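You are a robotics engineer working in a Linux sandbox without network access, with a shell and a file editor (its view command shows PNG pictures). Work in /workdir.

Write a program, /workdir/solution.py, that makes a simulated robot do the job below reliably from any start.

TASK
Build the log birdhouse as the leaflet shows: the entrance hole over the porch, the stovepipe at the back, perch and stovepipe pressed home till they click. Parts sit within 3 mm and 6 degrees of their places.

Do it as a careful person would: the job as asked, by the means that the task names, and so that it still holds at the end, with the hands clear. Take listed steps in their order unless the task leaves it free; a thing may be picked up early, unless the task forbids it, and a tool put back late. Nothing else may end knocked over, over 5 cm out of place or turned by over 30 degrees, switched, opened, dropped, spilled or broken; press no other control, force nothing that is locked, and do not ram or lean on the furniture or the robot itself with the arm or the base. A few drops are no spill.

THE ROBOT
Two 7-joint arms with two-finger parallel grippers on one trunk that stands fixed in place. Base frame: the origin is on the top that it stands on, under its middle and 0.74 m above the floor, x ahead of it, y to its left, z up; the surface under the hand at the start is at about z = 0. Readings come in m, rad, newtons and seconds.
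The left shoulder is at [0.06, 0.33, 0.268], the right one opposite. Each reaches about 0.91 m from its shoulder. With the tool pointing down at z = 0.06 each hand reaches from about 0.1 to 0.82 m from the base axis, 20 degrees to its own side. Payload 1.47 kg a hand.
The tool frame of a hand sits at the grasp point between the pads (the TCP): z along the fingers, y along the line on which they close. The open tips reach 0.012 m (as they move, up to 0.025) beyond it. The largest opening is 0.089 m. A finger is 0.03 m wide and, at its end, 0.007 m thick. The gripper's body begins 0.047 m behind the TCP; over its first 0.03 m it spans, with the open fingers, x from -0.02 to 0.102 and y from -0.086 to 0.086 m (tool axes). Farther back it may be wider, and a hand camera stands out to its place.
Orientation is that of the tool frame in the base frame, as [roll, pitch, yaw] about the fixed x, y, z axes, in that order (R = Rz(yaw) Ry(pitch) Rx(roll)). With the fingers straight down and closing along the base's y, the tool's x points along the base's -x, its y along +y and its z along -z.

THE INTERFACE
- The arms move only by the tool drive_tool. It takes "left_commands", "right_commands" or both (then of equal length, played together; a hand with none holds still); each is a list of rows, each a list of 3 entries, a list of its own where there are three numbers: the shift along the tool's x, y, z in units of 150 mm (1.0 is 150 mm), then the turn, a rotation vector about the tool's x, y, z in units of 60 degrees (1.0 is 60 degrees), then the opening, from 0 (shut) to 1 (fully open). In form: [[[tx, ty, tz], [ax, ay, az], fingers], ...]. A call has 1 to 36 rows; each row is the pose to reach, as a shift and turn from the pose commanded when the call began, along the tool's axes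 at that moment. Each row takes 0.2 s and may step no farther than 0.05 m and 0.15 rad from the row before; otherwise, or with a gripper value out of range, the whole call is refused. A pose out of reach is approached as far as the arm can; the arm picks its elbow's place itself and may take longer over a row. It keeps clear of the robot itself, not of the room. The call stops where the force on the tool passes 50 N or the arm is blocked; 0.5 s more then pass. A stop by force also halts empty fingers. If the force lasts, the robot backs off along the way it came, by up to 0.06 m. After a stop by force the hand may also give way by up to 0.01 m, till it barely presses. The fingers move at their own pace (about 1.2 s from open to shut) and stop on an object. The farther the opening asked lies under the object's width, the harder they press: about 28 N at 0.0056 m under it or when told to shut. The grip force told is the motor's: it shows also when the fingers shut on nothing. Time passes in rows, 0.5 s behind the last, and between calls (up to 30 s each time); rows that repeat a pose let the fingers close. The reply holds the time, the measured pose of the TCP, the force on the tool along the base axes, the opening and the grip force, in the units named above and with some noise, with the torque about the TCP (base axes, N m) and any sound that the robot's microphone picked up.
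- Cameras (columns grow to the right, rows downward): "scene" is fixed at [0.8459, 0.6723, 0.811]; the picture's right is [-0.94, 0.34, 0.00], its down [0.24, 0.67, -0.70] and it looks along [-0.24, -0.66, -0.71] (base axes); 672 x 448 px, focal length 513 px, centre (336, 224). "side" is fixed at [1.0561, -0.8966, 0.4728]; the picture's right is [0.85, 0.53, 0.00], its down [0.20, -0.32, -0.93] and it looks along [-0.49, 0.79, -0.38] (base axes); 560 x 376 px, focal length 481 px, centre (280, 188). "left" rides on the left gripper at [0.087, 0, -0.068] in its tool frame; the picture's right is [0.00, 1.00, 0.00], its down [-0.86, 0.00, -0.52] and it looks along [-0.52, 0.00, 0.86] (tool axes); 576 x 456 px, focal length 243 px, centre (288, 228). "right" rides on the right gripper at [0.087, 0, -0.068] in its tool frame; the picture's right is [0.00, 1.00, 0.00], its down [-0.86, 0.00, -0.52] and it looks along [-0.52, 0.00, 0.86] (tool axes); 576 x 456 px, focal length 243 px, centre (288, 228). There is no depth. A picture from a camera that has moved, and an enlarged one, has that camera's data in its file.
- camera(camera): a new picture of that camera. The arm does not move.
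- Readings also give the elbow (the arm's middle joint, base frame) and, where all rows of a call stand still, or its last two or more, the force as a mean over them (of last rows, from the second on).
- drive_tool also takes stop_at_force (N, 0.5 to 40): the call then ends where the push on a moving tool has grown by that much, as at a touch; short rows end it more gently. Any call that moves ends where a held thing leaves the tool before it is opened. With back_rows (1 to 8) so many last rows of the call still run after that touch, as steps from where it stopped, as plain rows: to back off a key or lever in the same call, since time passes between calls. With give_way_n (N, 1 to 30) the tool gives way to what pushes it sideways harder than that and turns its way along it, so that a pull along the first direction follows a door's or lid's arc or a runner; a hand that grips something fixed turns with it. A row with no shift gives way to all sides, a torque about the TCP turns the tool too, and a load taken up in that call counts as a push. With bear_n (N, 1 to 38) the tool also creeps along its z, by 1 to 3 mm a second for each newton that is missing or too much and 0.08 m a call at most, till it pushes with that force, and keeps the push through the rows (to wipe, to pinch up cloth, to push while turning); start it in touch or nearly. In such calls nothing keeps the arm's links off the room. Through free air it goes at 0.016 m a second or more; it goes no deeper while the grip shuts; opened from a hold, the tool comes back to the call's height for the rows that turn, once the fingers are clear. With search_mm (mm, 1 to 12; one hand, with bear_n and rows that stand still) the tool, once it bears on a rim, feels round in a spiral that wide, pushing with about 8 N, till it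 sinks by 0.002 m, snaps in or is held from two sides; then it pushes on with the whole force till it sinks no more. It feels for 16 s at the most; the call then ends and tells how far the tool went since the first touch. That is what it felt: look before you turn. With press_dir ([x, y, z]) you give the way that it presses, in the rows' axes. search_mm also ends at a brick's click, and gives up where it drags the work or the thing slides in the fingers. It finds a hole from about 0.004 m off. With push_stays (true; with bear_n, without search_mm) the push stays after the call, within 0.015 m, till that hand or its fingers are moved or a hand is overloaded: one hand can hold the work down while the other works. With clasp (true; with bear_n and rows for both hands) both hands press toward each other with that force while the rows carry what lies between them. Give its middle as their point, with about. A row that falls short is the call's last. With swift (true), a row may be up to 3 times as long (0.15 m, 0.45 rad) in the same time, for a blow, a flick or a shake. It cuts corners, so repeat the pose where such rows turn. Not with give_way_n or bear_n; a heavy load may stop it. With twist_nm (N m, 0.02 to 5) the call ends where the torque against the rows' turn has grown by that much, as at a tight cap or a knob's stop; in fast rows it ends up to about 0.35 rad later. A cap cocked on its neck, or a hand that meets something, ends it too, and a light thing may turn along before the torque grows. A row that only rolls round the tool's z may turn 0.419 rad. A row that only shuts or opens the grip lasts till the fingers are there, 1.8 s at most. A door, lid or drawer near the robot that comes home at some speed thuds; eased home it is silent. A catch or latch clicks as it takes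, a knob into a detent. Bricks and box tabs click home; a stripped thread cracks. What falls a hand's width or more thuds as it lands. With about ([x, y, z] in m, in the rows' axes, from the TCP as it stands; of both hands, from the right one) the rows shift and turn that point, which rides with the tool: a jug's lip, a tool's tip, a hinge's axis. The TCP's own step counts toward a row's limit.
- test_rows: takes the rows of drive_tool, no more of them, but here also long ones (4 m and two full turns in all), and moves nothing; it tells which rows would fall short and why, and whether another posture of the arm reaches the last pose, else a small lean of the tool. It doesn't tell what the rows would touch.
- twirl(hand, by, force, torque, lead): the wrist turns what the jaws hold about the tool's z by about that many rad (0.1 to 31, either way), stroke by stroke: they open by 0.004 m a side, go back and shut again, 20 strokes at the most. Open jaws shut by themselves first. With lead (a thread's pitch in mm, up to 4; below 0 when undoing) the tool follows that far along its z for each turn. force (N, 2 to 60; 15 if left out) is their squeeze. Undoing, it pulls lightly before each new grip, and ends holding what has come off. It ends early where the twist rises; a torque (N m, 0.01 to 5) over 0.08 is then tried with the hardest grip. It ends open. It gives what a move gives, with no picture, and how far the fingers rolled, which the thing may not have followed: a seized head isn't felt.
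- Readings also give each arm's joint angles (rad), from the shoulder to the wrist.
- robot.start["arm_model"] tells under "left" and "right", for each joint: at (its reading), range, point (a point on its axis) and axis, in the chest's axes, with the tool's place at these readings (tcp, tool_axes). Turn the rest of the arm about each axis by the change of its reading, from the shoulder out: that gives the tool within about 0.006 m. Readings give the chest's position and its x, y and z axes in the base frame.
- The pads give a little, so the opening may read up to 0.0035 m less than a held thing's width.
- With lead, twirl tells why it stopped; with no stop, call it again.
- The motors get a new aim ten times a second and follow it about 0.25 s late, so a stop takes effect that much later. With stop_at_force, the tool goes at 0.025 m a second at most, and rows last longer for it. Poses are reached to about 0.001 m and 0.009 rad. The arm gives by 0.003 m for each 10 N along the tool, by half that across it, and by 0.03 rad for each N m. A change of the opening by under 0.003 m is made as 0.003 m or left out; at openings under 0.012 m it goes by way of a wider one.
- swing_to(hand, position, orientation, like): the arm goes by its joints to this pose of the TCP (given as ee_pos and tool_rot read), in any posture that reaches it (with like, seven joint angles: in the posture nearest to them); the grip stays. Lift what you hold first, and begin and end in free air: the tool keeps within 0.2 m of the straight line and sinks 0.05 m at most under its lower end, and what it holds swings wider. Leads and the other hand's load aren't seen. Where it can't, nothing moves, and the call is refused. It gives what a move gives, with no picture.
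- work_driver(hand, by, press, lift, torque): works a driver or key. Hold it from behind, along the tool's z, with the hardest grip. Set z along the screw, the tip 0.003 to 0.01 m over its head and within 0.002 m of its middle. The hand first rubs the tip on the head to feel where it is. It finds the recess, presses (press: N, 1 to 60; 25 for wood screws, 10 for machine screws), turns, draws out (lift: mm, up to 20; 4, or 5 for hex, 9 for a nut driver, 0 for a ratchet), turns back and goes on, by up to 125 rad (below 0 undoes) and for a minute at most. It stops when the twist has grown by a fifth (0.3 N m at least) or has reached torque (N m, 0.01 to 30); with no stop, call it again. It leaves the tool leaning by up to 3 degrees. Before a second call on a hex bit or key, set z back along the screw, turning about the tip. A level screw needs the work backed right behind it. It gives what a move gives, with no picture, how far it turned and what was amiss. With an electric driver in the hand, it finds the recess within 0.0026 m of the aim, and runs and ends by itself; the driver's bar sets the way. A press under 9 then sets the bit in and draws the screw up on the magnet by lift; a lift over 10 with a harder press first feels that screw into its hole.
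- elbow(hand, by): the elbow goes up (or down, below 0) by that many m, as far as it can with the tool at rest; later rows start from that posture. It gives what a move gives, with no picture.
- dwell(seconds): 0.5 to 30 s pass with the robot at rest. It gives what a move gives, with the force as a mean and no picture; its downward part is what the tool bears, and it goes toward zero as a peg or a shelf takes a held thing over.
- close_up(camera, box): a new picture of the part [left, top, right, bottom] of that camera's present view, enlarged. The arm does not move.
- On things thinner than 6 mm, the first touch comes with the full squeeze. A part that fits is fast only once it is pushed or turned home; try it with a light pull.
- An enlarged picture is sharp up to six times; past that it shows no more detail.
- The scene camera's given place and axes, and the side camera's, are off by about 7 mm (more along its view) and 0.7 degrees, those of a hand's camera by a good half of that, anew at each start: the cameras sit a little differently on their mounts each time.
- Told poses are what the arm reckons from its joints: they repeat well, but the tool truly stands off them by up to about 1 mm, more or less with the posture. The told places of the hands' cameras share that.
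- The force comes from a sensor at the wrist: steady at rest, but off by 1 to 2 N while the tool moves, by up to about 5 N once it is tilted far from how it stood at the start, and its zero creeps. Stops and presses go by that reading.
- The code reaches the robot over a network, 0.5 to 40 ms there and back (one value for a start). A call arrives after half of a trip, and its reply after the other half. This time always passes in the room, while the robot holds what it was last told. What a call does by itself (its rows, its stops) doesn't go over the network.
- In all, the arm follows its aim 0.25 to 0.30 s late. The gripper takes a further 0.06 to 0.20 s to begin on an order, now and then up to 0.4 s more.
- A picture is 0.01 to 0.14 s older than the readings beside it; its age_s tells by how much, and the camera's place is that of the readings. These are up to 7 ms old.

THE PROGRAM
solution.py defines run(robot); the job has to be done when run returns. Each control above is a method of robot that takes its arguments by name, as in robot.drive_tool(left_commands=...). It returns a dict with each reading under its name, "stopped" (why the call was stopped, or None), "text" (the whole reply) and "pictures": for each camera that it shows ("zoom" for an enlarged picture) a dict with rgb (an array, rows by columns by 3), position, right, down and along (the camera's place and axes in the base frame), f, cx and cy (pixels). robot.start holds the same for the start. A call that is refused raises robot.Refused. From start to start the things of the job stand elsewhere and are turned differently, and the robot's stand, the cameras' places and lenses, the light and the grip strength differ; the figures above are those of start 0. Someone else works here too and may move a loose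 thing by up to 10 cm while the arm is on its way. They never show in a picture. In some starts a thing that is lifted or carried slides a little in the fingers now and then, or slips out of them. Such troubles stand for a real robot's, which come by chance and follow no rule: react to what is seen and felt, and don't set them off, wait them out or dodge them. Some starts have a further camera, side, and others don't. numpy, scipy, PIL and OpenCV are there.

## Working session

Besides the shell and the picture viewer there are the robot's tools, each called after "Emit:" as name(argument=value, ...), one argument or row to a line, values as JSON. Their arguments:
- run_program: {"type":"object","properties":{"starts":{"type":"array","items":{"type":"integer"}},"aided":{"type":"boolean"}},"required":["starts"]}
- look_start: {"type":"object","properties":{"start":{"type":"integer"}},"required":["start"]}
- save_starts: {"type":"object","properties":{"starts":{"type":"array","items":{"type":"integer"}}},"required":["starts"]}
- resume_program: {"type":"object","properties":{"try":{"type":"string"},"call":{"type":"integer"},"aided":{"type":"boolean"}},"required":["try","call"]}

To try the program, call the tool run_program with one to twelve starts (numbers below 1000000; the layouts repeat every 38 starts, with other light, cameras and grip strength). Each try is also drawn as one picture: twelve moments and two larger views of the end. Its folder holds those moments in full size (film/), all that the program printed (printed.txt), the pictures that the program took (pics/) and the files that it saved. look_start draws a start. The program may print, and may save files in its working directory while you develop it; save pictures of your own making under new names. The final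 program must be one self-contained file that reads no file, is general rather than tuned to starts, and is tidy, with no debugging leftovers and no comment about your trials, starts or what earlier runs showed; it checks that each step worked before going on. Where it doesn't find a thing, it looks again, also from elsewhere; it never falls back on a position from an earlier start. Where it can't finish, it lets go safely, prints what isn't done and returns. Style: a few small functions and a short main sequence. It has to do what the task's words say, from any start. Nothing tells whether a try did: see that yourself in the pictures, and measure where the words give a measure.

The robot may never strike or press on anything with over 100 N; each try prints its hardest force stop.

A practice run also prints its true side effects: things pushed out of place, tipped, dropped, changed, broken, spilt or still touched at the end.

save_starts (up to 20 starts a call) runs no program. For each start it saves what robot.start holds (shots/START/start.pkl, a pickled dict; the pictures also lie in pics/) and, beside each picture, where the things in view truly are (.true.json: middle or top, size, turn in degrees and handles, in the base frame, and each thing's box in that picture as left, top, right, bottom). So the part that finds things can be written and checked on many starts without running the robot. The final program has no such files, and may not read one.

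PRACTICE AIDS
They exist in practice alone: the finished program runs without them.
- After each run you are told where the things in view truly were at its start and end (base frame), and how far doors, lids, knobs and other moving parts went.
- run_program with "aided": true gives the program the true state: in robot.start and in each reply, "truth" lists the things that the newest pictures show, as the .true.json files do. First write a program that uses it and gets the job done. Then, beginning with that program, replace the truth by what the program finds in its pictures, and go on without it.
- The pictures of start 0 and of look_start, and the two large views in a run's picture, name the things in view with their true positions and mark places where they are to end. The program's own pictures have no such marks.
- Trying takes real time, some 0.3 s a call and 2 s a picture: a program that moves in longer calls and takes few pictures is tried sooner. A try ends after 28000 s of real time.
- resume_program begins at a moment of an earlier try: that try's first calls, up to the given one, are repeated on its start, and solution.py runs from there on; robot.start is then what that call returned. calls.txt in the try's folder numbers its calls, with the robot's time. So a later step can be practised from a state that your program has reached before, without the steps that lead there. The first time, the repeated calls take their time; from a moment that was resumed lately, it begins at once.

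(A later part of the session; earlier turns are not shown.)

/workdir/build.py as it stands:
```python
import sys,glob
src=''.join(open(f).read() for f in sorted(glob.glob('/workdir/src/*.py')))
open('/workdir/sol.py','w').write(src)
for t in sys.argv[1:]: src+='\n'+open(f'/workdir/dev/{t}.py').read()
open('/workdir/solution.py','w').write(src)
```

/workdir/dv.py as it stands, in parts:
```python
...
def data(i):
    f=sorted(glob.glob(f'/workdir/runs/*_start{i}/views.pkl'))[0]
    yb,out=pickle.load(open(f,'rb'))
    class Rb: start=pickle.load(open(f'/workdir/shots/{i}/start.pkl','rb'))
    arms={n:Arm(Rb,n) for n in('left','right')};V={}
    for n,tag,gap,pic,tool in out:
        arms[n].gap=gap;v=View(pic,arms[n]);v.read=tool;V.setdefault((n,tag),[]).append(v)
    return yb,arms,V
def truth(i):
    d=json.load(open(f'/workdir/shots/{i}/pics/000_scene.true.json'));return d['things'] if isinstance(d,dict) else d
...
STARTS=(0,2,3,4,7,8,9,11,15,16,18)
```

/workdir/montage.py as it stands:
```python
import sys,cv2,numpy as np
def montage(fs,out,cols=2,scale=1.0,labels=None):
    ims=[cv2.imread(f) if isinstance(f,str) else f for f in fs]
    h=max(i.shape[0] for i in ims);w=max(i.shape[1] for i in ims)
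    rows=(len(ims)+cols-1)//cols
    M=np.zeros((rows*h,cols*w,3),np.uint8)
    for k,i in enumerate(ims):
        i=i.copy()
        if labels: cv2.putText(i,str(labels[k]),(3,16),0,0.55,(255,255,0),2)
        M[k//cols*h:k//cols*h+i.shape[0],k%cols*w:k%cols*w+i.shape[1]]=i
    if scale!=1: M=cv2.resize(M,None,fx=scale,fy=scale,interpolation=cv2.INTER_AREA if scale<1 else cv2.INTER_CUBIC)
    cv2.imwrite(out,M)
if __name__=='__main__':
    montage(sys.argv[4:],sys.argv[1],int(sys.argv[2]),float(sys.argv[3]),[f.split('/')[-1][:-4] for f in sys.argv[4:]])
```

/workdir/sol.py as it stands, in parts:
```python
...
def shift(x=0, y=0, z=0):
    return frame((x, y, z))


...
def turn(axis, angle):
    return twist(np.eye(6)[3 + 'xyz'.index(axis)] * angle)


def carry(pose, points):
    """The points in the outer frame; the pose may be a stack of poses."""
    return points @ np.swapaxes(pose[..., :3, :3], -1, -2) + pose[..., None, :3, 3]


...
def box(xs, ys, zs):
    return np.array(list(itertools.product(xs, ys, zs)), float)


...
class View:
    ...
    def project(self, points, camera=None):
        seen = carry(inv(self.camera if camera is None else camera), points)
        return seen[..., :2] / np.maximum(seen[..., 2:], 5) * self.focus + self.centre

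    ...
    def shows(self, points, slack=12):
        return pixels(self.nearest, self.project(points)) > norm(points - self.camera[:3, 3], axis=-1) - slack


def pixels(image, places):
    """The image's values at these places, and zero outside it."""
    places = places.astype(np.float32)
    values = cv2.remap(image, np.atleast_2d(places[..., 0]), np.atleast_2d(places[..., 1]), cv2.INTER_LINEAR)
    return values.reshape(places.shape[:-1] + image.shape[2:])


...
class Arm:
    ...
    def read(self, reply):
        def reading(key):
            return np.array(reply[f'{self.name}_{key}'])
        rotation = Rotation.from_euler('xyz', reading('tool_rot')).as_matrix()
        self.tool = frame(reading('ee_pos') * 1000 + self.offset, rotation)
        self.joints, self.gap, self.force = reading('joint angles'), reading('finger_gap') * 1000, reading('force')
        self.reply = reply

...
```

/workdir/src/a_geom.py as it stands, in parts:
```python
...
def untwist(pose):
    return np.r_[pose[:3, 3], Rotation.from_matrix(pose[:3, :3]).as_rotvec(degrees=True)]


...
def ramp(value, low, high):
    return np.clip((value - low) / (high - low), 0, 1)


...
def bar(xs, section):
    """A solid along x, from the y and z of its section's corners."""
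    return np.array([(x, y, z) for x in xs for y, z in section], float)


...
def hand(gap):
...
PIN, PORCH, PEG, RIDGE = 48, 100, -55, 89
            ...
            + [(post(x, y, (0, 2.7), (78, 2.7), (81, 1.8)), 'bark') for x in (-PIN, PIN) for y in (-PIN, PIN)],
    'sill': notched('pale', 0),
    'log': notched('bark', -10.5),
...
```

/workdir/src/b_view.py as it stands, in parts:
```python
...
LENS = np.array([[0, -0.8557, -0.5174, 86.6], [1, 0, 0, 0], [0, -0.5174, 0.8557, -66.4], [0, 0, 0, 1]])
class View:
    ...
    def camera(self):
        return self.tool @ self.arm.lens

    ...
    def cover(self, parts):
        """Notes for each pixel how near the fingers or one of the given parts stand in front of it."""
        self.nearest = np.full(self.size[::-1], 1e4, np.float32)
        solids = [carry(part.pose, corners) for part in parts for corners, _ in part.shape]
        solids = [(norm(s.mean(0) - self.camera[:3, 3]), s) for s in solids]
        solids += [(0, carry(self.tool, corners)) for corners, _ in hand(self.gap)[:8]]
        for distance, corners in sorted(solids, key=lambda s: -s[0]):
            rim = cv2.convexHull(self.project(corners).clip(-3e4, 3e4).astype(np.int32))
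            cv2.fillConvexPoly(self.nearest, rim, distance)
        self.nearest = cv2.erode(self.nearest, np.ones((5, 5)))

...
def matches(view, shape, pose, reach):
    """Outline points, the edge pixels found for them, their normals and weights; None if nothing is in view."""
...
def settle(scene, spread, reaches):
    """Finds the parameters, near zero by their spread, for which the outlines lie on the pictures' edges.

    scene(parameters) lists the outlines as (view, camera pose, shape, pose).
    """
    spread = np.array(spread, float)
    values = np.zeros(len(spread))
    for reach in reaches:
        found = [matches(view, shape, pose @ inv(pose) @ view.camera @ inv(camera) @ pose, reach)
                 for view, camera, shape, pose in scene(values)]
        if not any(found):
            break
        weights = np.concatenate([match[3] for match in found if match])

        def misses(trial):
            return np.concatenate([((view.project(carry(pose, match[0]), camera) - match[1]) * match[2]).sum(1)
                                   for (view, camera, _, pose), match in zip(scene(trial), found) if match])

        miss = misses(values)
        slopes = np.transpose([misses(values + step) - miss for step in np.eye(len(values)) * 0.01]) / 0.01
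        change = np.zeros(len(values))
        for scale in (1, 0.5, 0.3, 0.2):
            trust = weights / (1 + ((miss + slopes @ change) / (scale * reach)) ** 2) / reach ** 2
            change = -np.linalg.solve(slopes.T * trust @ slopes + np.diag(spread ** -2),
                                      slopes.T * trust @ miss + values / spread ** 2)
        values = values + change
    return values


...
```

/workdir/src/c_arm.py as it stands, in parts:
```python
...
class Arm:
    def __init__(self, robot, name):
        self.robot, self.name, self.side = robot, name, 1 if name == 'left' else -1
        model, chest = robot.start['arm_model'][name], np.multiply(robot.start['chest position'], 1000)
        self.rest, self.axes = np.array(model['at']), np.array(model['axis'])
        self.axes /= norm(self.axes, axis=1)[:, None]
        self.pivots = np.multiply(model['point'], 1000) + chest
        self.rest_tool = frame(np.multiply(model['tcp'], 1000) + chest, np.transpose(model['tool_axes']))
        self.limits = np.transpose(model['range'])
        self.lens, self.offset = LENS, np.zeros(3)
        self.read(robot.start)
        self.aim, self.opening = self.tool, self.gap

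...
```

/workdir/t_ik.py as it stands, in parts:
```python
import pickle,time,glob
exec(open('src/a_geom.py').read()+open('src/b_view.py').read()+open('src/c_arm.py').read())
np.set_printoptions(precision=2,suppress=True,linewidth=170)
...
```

View /workdir/v/a.png

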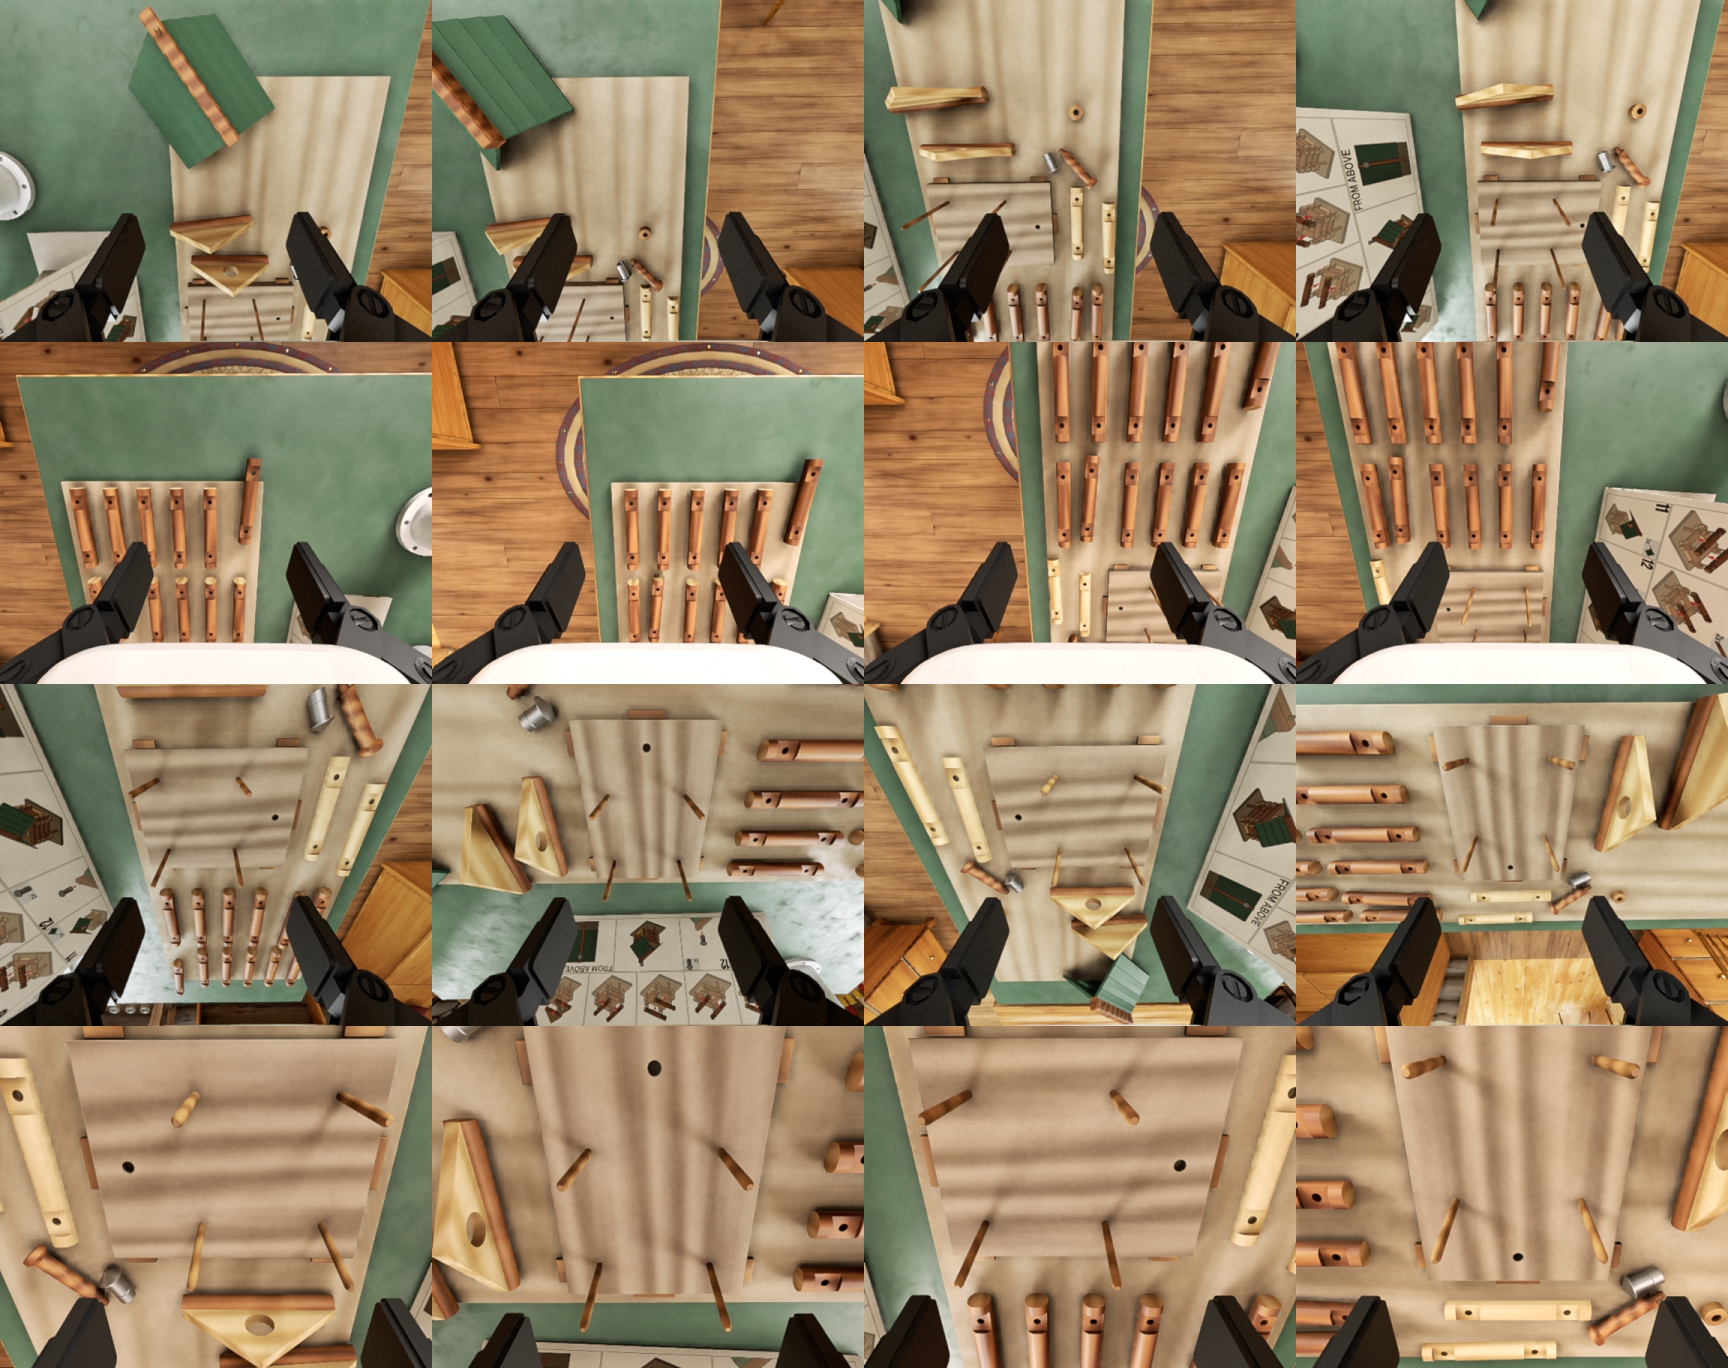

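```bash
cd /workdir; cat > t_col.py <<'E'
exec(open('/workdir/dv.py').read())
def ab(c): l=np.log(c+12);return np.stack([l[...,0]-l[...,1],l[...,1]-l[...,2],l[...,1]],-1)
for i in STARTS:
    yb,arms,V=data(i);tr=truth(i)
    for n in('left','right'):
        vs=V[n,'survey']+V[n,'calib'];B=[];C={'sill':[],'log':[],'plank':[],'mat':[],'pin':[]}
        G=np.stack(np.meshgrid(np.arange(370,700,5),np.arange(-400,400,5),[9]),-1).reshape(-1,3).astype(float)
        for v in vs:
            ok=v.shows(G);c=ab(pixels(v.rgb,v.project(G[ok])));b=np.median(c,0);B.append(b)
            def add(k,P):
                P=P[v.shows(P)]
                if len(P): C[k]+=list(ab(pixels(v.rgb,v.project(P)))-b)
            for t in tr:
                T=shift(*np.array(t['centre'])*1000)@turn('z',t['yaw'])
                if 'sill' in t['name']: add('sill',carry(T,box((-25,0,25),[0],[3])))
                if 'notched' in t['name']: add('log',carry(T,box((-25,0,25),[0],[3])))
                if 'plain' in t['name']: add('plank',carry(T,box((-15,0,15),[0],[10])))
        B=np.array(B)
        print(i,n,np.median(B,0),B.std(0),*[f"{k} {np.percentile(c,10,0)}{np.percentile(c,90,0)}" for k,c in C.items() if c and k!='plank'])
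E
python3 t_col.py
```

```text
0 left [0.13 0.26 5.2 ] [0.02 0.01 0.04] sill [-0.03 -0.    0.06][0.07 0.16 0.29] log [ 0.19  0.17 -0.55][ 0.35  0.29 -0.09]
0 right [0.11 0.24 5.1 ] [0.01 0.01 0.04] sill [-0.05 -0.02 -0.14][0.01 0.07 0.35] log [ 0.21  0.16 -0.53][ 0.35  0.27 -0.08]
2 left [0.08 0.17 5.07] [0.01 0.01 0.06] sill [-0.04 -0.03  0.22][0.02 0.07 0.38] log [ 0.01 -0.08 -0.2 ][0.23 0.17 0.24]
2 right [0.08 0.16 5.15] [0.01 0.   0.05] sill [-0.03 -0.02  0.23][0.   0.06 0.38] log [ 0.14  0.08 -1.03][0.37 0.28 0.06]
3 left [0.11 0.2  5.17] [0.01 0.01 0.03] sill [-0.03  0.    0.13][0.02 0.11 0.27] log [ 0.2   0.2  -0.48][ 0.35  0.28 -0.07]
3 right [0.12 0.2  5.09] [0.01 0.01 0.06] sill [-0.05 -0.05  0.09][0.02 0.1  0.36] log [ 0.21  0.18 -0.55][ 0.37  0.3  -0.08]
4 left [0.06 0.2  5.23] [0.01 0.01 0.05] sill [-0.04 -0.04 -0.  ][0.04 0.15 0.3 ] log [-0.05 -0.15 -0.58][ 0.37  0.33 -0.03]
4 right [0.12 0.21 5.21] [0.01 0.01 0.06] sill [-0.02 -0.   -0.05][0.06 0.15 0.26] log [ 0.23  0.15 -1.13][ 0.44  0.38 -0.16]
7 left [0.11 0.23 5.09] [0.01 0.   0.05] sill [-0.04 -0.04  0.15][0.03 0.11 0.37] log [-0.02 -0.12 -0.17][0.21 0.19 0.19]
7 right [0.09 0.21 5.12] [0.01 0.01 0.04] sill [-0.07 -0.19  0.18][0.   0.05 0.4 ] log [ 0.15  0.04 -0.36][0.29 0.21 0.04]
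8 left [0.13 0.22 5.13] [0.01 0.01 0.06] sill [-0.06 -0.05  0.23][-0.02  0.04  0.35] log [ 0.03 -0.06 -0.82][0.32 0.16 0.18]
8 right [0.19 0.25 5.09] [0.01 0.   0.05] sill [-0.25 -0.02 -0.42][0.02 0.15 0.37] log [ 0.01 -0.09 -0.48][0.33 0.22 0.22]
9 left [0.07 0.16 5.43] [0.02 0.01 0.07] sill [-0.1  -0.04 -0.18][0.05 0.15 0.22] log [-0.06 -0.13 -0.38][0.31 0.28 0.13]
9 right [0.06 0.14 5.18] [0.01 0.01 0.07] sill [-0.02 -0.02 -0.12][0.01 0.06 0.32] log [ 0.16  0.13 -0.44][0.32 0.28 0.01]
11 left [0.11 0.22 5.15] [0.02 0.01 0.07] sill [-0.29  0.   -0.44][0.02 0.11 0.3 ] log [-0.05 -0.12 -0.36][0.28 0.18 0.21]
11 right [0.12 0.25 4.86] [0.01 0.   0.03] sill [-0.04 -0.04  0.27][-0.01  0.05  0.43] log [ 0.16  0.06 -0.47][0.31 0.21 0.03]
15 left [0.16 0.27 5.1 ] [0.01 0.01 0.08] sill [-0.02 -0.   -0.02][0.04 0.09 0.28] log [ 0.02  0.03 -0.56][0.35 0.28 0.01]
15 right [0.09 0.18 5.05] [0.01 0.   0.04] sill [-0.03 -0.04  0.24][-0.01  0.03  0.35] log [ 0.16  0.12 -0.52][ 0.32  0.24 -0.02]
16 left [0.13 0.17 5.11] [0.01 0.   0.03] sill [-0.02  0.02  0.18][0.02 0.11 0.3 ] log [ 0.23  0.21 -0.86][ 0.39  0.33 -0.13]
16 right [0.08 0.15 5.14] [0.   0.   0.05] sill [-0.02  0.01  0.22][0.01 0.08 0.34] log [ 0.19  0.15 -0.86][ 0.38  0.29 -0.07]
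18 left [0.1  0.21 5.2 ] [0.01 0.01 0.06] sill [-0.03  0.    0.13][0.02 0.11 0.35] log [ 0.15  0.1  -0.72][ 0.34  0.26 -0.08]
18 right [0.07 0.18 5.11] [0.01 0.01 0.08] sill [-0.01 -0.    0.12][0.03 0.1  0.33] log [ 0.2   0.16 -0.52][ 0.33  0.27 -0.05]
```

```bash
cd /workdir; python3 - <<'E'
s=open('src/b_view.py').read()
s=s.replace("for corners, _ in hand(self.gap)[:8]]","for corners, _ in hand(self.gap)[:9]]")
s=s.replace("found = [matches(view, shape, pose @ inv(pose) @ view.camera @ inv(camera) @ pose, reach)","found = [matches(view, shape, view.camera @ inv(camera) @ pose, reach)")
open('src/b_view.py','w').write(s)
s=open('src/a_geom.py').read()
s=s.replace("    'sill': notched","    'leaflet': [(bar((0, -1.5), [(-225, 0), (225, 0), (-225, 296), (225, 296)]) @ turn('y', 27)[:3, :3], 'paper')],\n    'sill': notched")
open('src/a_geom.py','w').write(s)
s=open('src/c_arm.py').read()
s=s.replace("        self.lens, self.offset = LENS, np.zeros(3)\n","        self.lens, self.offset, self.board_colour = LENS, np.zeros(3), None\n")
open('src/c_arm.py','w').write(s)
E
cat > src/b_zsearch.py <<'E'


# ---------------------------------------------------------------- searching pictures for parts

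def hues(rgb):
    """Redness, yellowness and brightness."""
    red, green, blue = np.moveaxis(np.log(rgb + 12), -1, 0)
    return np.stack([red - green, green - blue, green], -1)


def level(xs, ys, z):
    return np.stack(np.broadcast_arrays(xs[:, None], ys[None], float(z)), -1)


def board_colour(views):
    """The commonest hues in the middle of the table."""
    middle = level(np.arange(380, 700, 5), np.arange(-400, 400, 5), 10)
    return np.median(np.concatenate([hues(pixels(v.rgb, v.project(middle)))[v.shows(middle)] for v in views]), 0)


@functools.lru_cache(24)
def tints(view):
    """How well each pixel fits each material, judged against the colour of the board."""
    red, yellow, light = np.moveaxis(hues(view.rgb) - view.arm.board_colour.astype(np.float32), -1, 0)
    bark, green = ramp(red, 0.06, 0.18), ramp(-red, 0.14, 0.24)
    return {'bark': bark, 'green': green, 'dark': ramp(-light, 0.5, 1.0), 'plank': ramp(yellow - red, 0.03, 0.14) * (1 - green),
            'pale': ramp(light, 0.04, 0.2) * (1 - bark) * (1 - green), 'grey': ramp(-yellow, 0.04, 0.11) * (1 - green)}


# Patches on and beside each part, mirrored in y: material, height over the table, weight, range of x, range of y.
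PATCHES = {
    'base': [('bark', z, 0.15, (x - 3, x + 3), (45, 51)) for x in (-PIN, PIN) for z in (25, 45, 65)]
            + [('dark', 20, 0.5, (97, 103), (0, 3)), ('dark', 20, -0.5, (85, 112), (8, 20)),
               ('bark', 20, -1, (-35, 35), (0, 35))],
    'leaflet': [('grey', 8, 0.4, (-8, -2), (0, 222)), ('green', 0, 0.3, (3, 12), (0, 222)),
                ('grey', 60, 0.3, (-36, -26), (205, 222)), ('grey', 60, -0.3, (-36, -26), (229, 246))],
    'roof': [('bark', 94, 0.6, (-80, 80), (0, 6)), ('green', 50, 0.4, (-74, 74), (28, 50)),
             ('bark', 94, -0.5, (-100, 100), (18, 30)), ('bark', 94, -0.15, (90, 100), (0, 6)),
             ('bark', 94, -0.15, (-100, -90), (0, 6))],
    'gable': [('plank', 40, 0.4, (-54, 54), (0, 4)), ('plank', 70, 0.4, (-18, 18), (0, 4)),
              ('bark', 18, 0.4, (-68, 68), (6, 11)), ('plank', 70, -0.3, (30, 70), (0, 4)),
              ('plank', 70, -0.3, (-70, -30), (0, 4))],
    'log': [('bark', 17, 1, (-68, 68), (0, 8)), ('bark', 17, -0.5, (-68, 68), (14, 19)),
            ('bark', 17, -0.15, (74, 82), (0, 8)), ('bark', 17, -0.15, (-82, -74), (0, 8))],
    'sill': [('pale', 14, 1, (-68, 68), (0, 8)), ('pale', 10, -0.6, (-68, 68), (13, 17)),
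             ('pale', 12, -0.15, (73, 80), (0, 8)), ('pale', 12, -0.15, (-80, -73), (0, 8))],
    'perch': [('bark', 18, 0.8, (-4, 68), (0, 5)), ('bark', 19, 0.2, (63, 70), (6, 10)),
              ('bark', 18, -0.6, (-10, 55), (10, 14)), ('bark', 18, -0.15, (74, 80), (0, 8)),
              ('bark', 18, -0.15, (-20, -13), (0, 6))],
    'stovepipe': [('grey', 17, 1, (1, 31), (0, 6)), ('grey', 17, -0.6, (-10, 42), (14, 20)),
                  ('grey', 17, -0.2, (-10, -4), (0, 8)), ('grey', 17, -0.2, (39, 45), (0, 8))],
}
RESTING = {'base': 20, 'leaflet': 0, 'roof': 9, 'gable': 19.5, 'log': 18, 'sill': 9, 'perch': 17, 'stovepipe': 17}
TABLE = ((220, 790), (-640, 640))


def spots(kind, views, area=TABLE, count=8):
    """The poses on the table, likeliest first, at which the views show the part's colours."""
    reach = max(abs(v) for patch in PATCHES[kind] for v in patch[3] + patch[4]) + 40
    xs, ys = (np.arange(low - reach, high + reach, 2.0) for low, high in area)
    maps = {}
    for z in {patch[1] for patch in PATCHES[kind]}:
        cells = level(xs, ys, z)
        looks = [(v, v.project(cells), v.shows(cells, 0) * norm(cells - v.camera[:3, 3], axis=-1) ** -4) for v in views]
        for tint in {patch[0] for patch in PATCHES[kind] if patch[1] == z}:
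            total = sum(pixels(tints(v)[tint], places) * weight for v, places, weight in looks)
            maps[tint, z] = np.float32(total / (sum(weight for _, _, weight in looks) + 1e-12))
    best, best_yaw = np.full((len(xs), len(ys)), -9.0), np.zeros((len(xs), len(ys)))
    half = int(reach / 2)
    for yaw in range(0, 180 if kind in ('log', 'sill', 'gable', 'roof') else 360, 4 if reach > 100 else 10):
        stencils = {key: np.zeros((2 * half + 1, 2 * half + 1), np.float32) for key in maps}
        for tint, z, weight, along, across in PATCHES[kind]:
            patch = level(np.arange(*along) + 0.5, np.arange(*across) + 0.5, 0).reshape(-1, 3)
            cells = np.rint(carry(turn('z', yaw), np.r_[patch, patch * (1, -1, 1)]) / 2).astype(int) + half
            np.add.at(stencils[tint, z], (cells[:, 0], cells[:, 1]), weight / len(cells))
        score = sum(cv2.filter2D(maps[key], -1, stencils[key], borderType=cv2.BORDER_CONSTANT) for key in maps)
        best_yaw[score > best] = yaw
        best = np.maximum(best, score)
    peaks = (best == cv2.dilate(best, np.ones((11, 11)))) & (best > 0.2)
    rows, columns = np.nonzero(peaks[half:-half, half:-half])
    found = sorted(zip(rows + half, columns + half), key=lambda cell: -best[cell])[:count]
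    return [(best[i, j], shift(xs[i], ys[j], RESTING[kind]) @ turn('z', best_yaw[i, j])) for i, j in found]
E
python3 build.py; cat > t_s.py <<'E'
exec(open('/workdir/dv.py').read())
for i in STARTS:
    yb,arms,V=data(i)
    for n in arms:
        vs=V[n,'survey'];arms[n].board_colour=board_colour(vs)
        for kind,vv in(('base',vs),('leaflet',vs+V[n,'calib'])):
            t=time.time();S=spots(kind,vv,count=3)
            print(i,yb,n,kind,round(time.time()-t,1),[(round(float(s),2),T[:2,3].round(),untwist(T)[5].round()) for s,T in S])
E
python3 t_s.py | sed 's/array//g;s/np.float64//g'
```

```text
0 -50 left base 7.1 [(1.0, ([464., -48.]), (0.0)), (0.84, ([696., 110.]), (-172.0)), (0.76, ([700., -74.]), (-88.0))]
0 -50 left leaflet 6.7 [(0.83, ([286.,  68.]), (0.0)), (0.7, ([288., 138.]), (0.0)), (0.69, ([286., -56.]), (0.0))]
0 -50 right base 7.2 [(0.88, ([462., -50.]), (0.0)), (0.86, ([448.,  34.]), (24.0)), (0.85, ([466.,  28.]), (88.0))]
0 -50 right leaflet 6.4 [(0.75, ([298.,  32.]), (-4.0)), (0.74, ([300.,  60.]), (-4.0)), (0.66, ([ 290., -104.]), (-4.0))]
2 -50 left base 6.6 [(1.19, ([468., -52.]), (0.0)), (0.87, ([706., 512.]), (12.0)), (0.77, ([690.,  40.]), (-176.0))]
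2 -50 left leaflet 6.2 [(0.57, ([ 296., -268.]), (4.0)), (0.55, ([274.,  -6.]), (4.0)), (0.54, ([ 288., -198.]), (4.0))]
2 -50 right base 7.0 [(0.91, ([ 724., -268.]), (-96.0)), (0.91, ([ 460., -346.]), (84.0)), (0.88, ([ 684., -364.]), (-120.0))]
2 -50 right leaflet 6.6 [(0.59, ([ 226., -152.]), (-16.0)), (0.55, ([280., -62.]), (4.0)), (0.54, ([ 284., -140.]), (4.0))]
3 50 left base 7.3 [(1.22, ([466.,  52.]), (0.0)), (0.9, ([480., -40.]), (-68.0)), (0.84, ([702., -10.]), (16.0))]
3 50 left leaflet 6.7 [(0.7, ([292.,  96.]), (8.0)), (0.69, ([302.,  28.]), (8.0)), (0.68, ([316., -64.]), (8.0))]
3 50 right base 6.9 [(1.14, ([462.,  46.]), (0.0)), (0.86, ([ 684., -252.]), (-24.0)), (0.84, ([ 662., -336.]), (0.0))]
3 50 right leaflet 6.6 [(0.68, ([232.,  42.]), (12.0)), (0.68, ([220.,  36.]), (8.0)), (0.65, ([324.,   0.]), (4.0))]
4 -50 left base 6.8 [(0.98, ([466., -50.]), (0.0)), (0.8, ([696., 292.]), (0.0)), (0.76, ([708., 510.]), (12.0))]
4 -50 left leaflet 6.7 [(0.65, ([290.,  -8.]), (-8.0)), (0.65, ([286., -30.]), (-8.0)), (0.58, ([300.,  56.]), (-8.0))]
4 -50 right base 7.1 [(0.97, ([ 456., -318.]), (-88.0)), (0.93, ([ 706., -142.]), (92.0)), (0.79, ([700.,  54.]), (-88.0))]
4 -50 right leaflet 6.5 [(0.68, ([280., -16.]), (-8.0)), (0.66, ([ 264., -132.]), (-8.0)), (0.64, ([290.,  54.]), (-8.0))]
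7 0 left base 6.9 [(1.17, ([468.,   2.]), (0.0)), (0.75, ([552., 178.]), (-112.0)), (0.71, ([630., -76.]), (128.0))]
7 0 left leaflet 6.4 [(0.65, ([288.,  68.]), (8.0)), (0.63, ([ 296., -152.]), (0.0)), (0.63, ([ 316., -138.]), (8.0))]
7 0 right base 6.8 [(0.97, ([466.,  -6.]), (0.0)), (0.78, ([ 716., -270.]), (168.0)), (0.77, ([ 690., -254.]), (-136.0))]
7 0 right leaflet 6.0 [(0.67, ([306., -46.]), (8.0)), (0.66, ([300., -10.]), (8.0)), (0.64, ([292.,  52.]), (8.0))]
8 50 left base 6.6 [(0.95, ([464.,  44.]), (0.0)), (0.86, ([702., -12.]), (16.0)), (0.79, ([696., 158.]), (128.0))]
8 50 left leaflet 6.1 [(0.64, ([ 292., -188.]), (4.0)), (0.57, ([ 332., -192.]), (4.0)), (0.56, ([ 282., -122.]), (0.0))]
8 50 right base 7.0 [(0.71, ([ 448., -258.]), (84.0)), (0.69, ([ 402., -250.]), (-92.0)), (0.69, ([ 738., -270.]), (136.0))]
8 50 right leaflet 6.2 [(0.65, ([300., -14.]), (-4.0)), (0.65, ([488., 554.]), (88.0)), (0.63, ([304.,  32.]), (-4.0))]
9 -50 left base 7.0 [(0.76, ([330., 146.]), (-96.0)), (0.75, ([468., -40.]), (0.0)), (0.71, ([686., 100.]), (-8.0))]
9 -50 left leaflet 6.5 [(0.68, ([300.,  76.]), (-4.0)), (0.62, ([298.,  36.]), (-4.0)), (0.56, ([292., -52.]), (-4.0))]
9 -50 right base 6.6 [(0.87, ([700.,  36.]), (180.0)), (0.82, ([468., -52.]), (0.0)), (0.81, ([ 722., -444.]), (-76.0))]
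9 -50 right leaflet 6.3 [(0.66, ([298.,  42.]), (-4.0)), (0.64, ([300.,  72.]), (-4.0)), (0.62, ([ 258., -184.]), (-16.0))]
11 -50 left base 6.7 [(0.78, ([704., 514.]), (12.0)), (0.72, ([684., 488.]), (132.0)), (0.71, ([710., 494.]), (24.0))]
11 -50 left leaflet 6.5 [(0.59, ([ 482., -538.]), (-96.0)), (0.58, ([ 266., -416.]), (-132.0)), (0.58, ([ 270., -428.]), (-128.0))]
11 -50 right base 6.9 [(0.79, ([466., -46.]), (0.0)), (0.77, ([ 716., -264.]), (96.0)), (0.74, ([ 716., -454.]), (-172.0))]
11 -50 right leaflet 6.3 [(0.72, ([302.,  52.]), (-4.0)), (0.65, ([308., 122.]), (-4.0)), (0.6, ([ 256., -192.]), (-20.0))]
15 0 left base 6.9 [(1.01, ([466.,  -2.]), (0.0)), (0.74, ([480., -84.]), (-68.0)), (0.72, ([704., -64.]), (8.0))]
15 0 left leaflet 6.1 [(0.8, ([286.,  50.]), (4.0)), (0.78, ([290.,   8.]), (4.0)), (0.71, ([284., 108.]), (4.0))]
15 0 right base 6.4 [(1.07, ([468.,   2.]), (0.0)), (0.82, ([ 620., -294.]), (-84.0)), (0.8, ([ 724., -380.]), (-76.0))]
15 0 right leaflet 6.4 [(0.76, ([302.,  28.]), (0.0)), (0.7, ([302., -92.]), (0.0)), (0.67, ([302., 100.]), (0.0))]
16 50 left base 7.0 [(1.13, ([468.,  46.]), (0.0)), (0.85, ([480., -36.]), (-68.0)), (0.78, ([ 406., -124.]), (84.0))]
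16 50 left leaflet 6.6 [(0.72, ([286., -10.]), (-4.0)), (0.67, ([292.,  82.]), (-4.0)), (0.65, ([ 278., -108.]), (-4.0))]
16 50 right base 7.0 [(0.95, ([ 398., -306.]), (-88.0)), (0.92, ([ 684., -124.]), (88.0)), (0.92, ([ 668., -240.]), (164.0))]
16 50 right leaflet 6.3 [(0.74, ([280., -10.]), (-4.0)), (0.74, ([282.,  14.]), (-4.0)), (0.69, ([ 272., -106.]), (-4.0))]
18 -50 left base 6.2 [(1.27, ([466., -52.]), (0.0)), (0.82, ([700.,  64.]), (-84.0)), (0.82, ([688.,  40.]), (-176.0))]
18 -50 left leaflet 6.3 [(0.78, ([304.,  42.]), (12.0)), (0.73, ([312.,   6.]), (12.0)), (0.7, ([292., 106.]), (12.0))]
18 -50 right base 6.7 [(0.96, ([ 668., -432.]), (-92.0)), (0.91, ([ 668., -346.]), (-172.0)), (0.89, ([ 680., -360.]), (-76.0))]
18 -50 right leaflet 7.0 [(0.68, ([304.,  28.]), (12.0)), (0.64, ([290., 102.]), (12.0)), (0.61, ([ 238., -192.]), (-16.0))]
```

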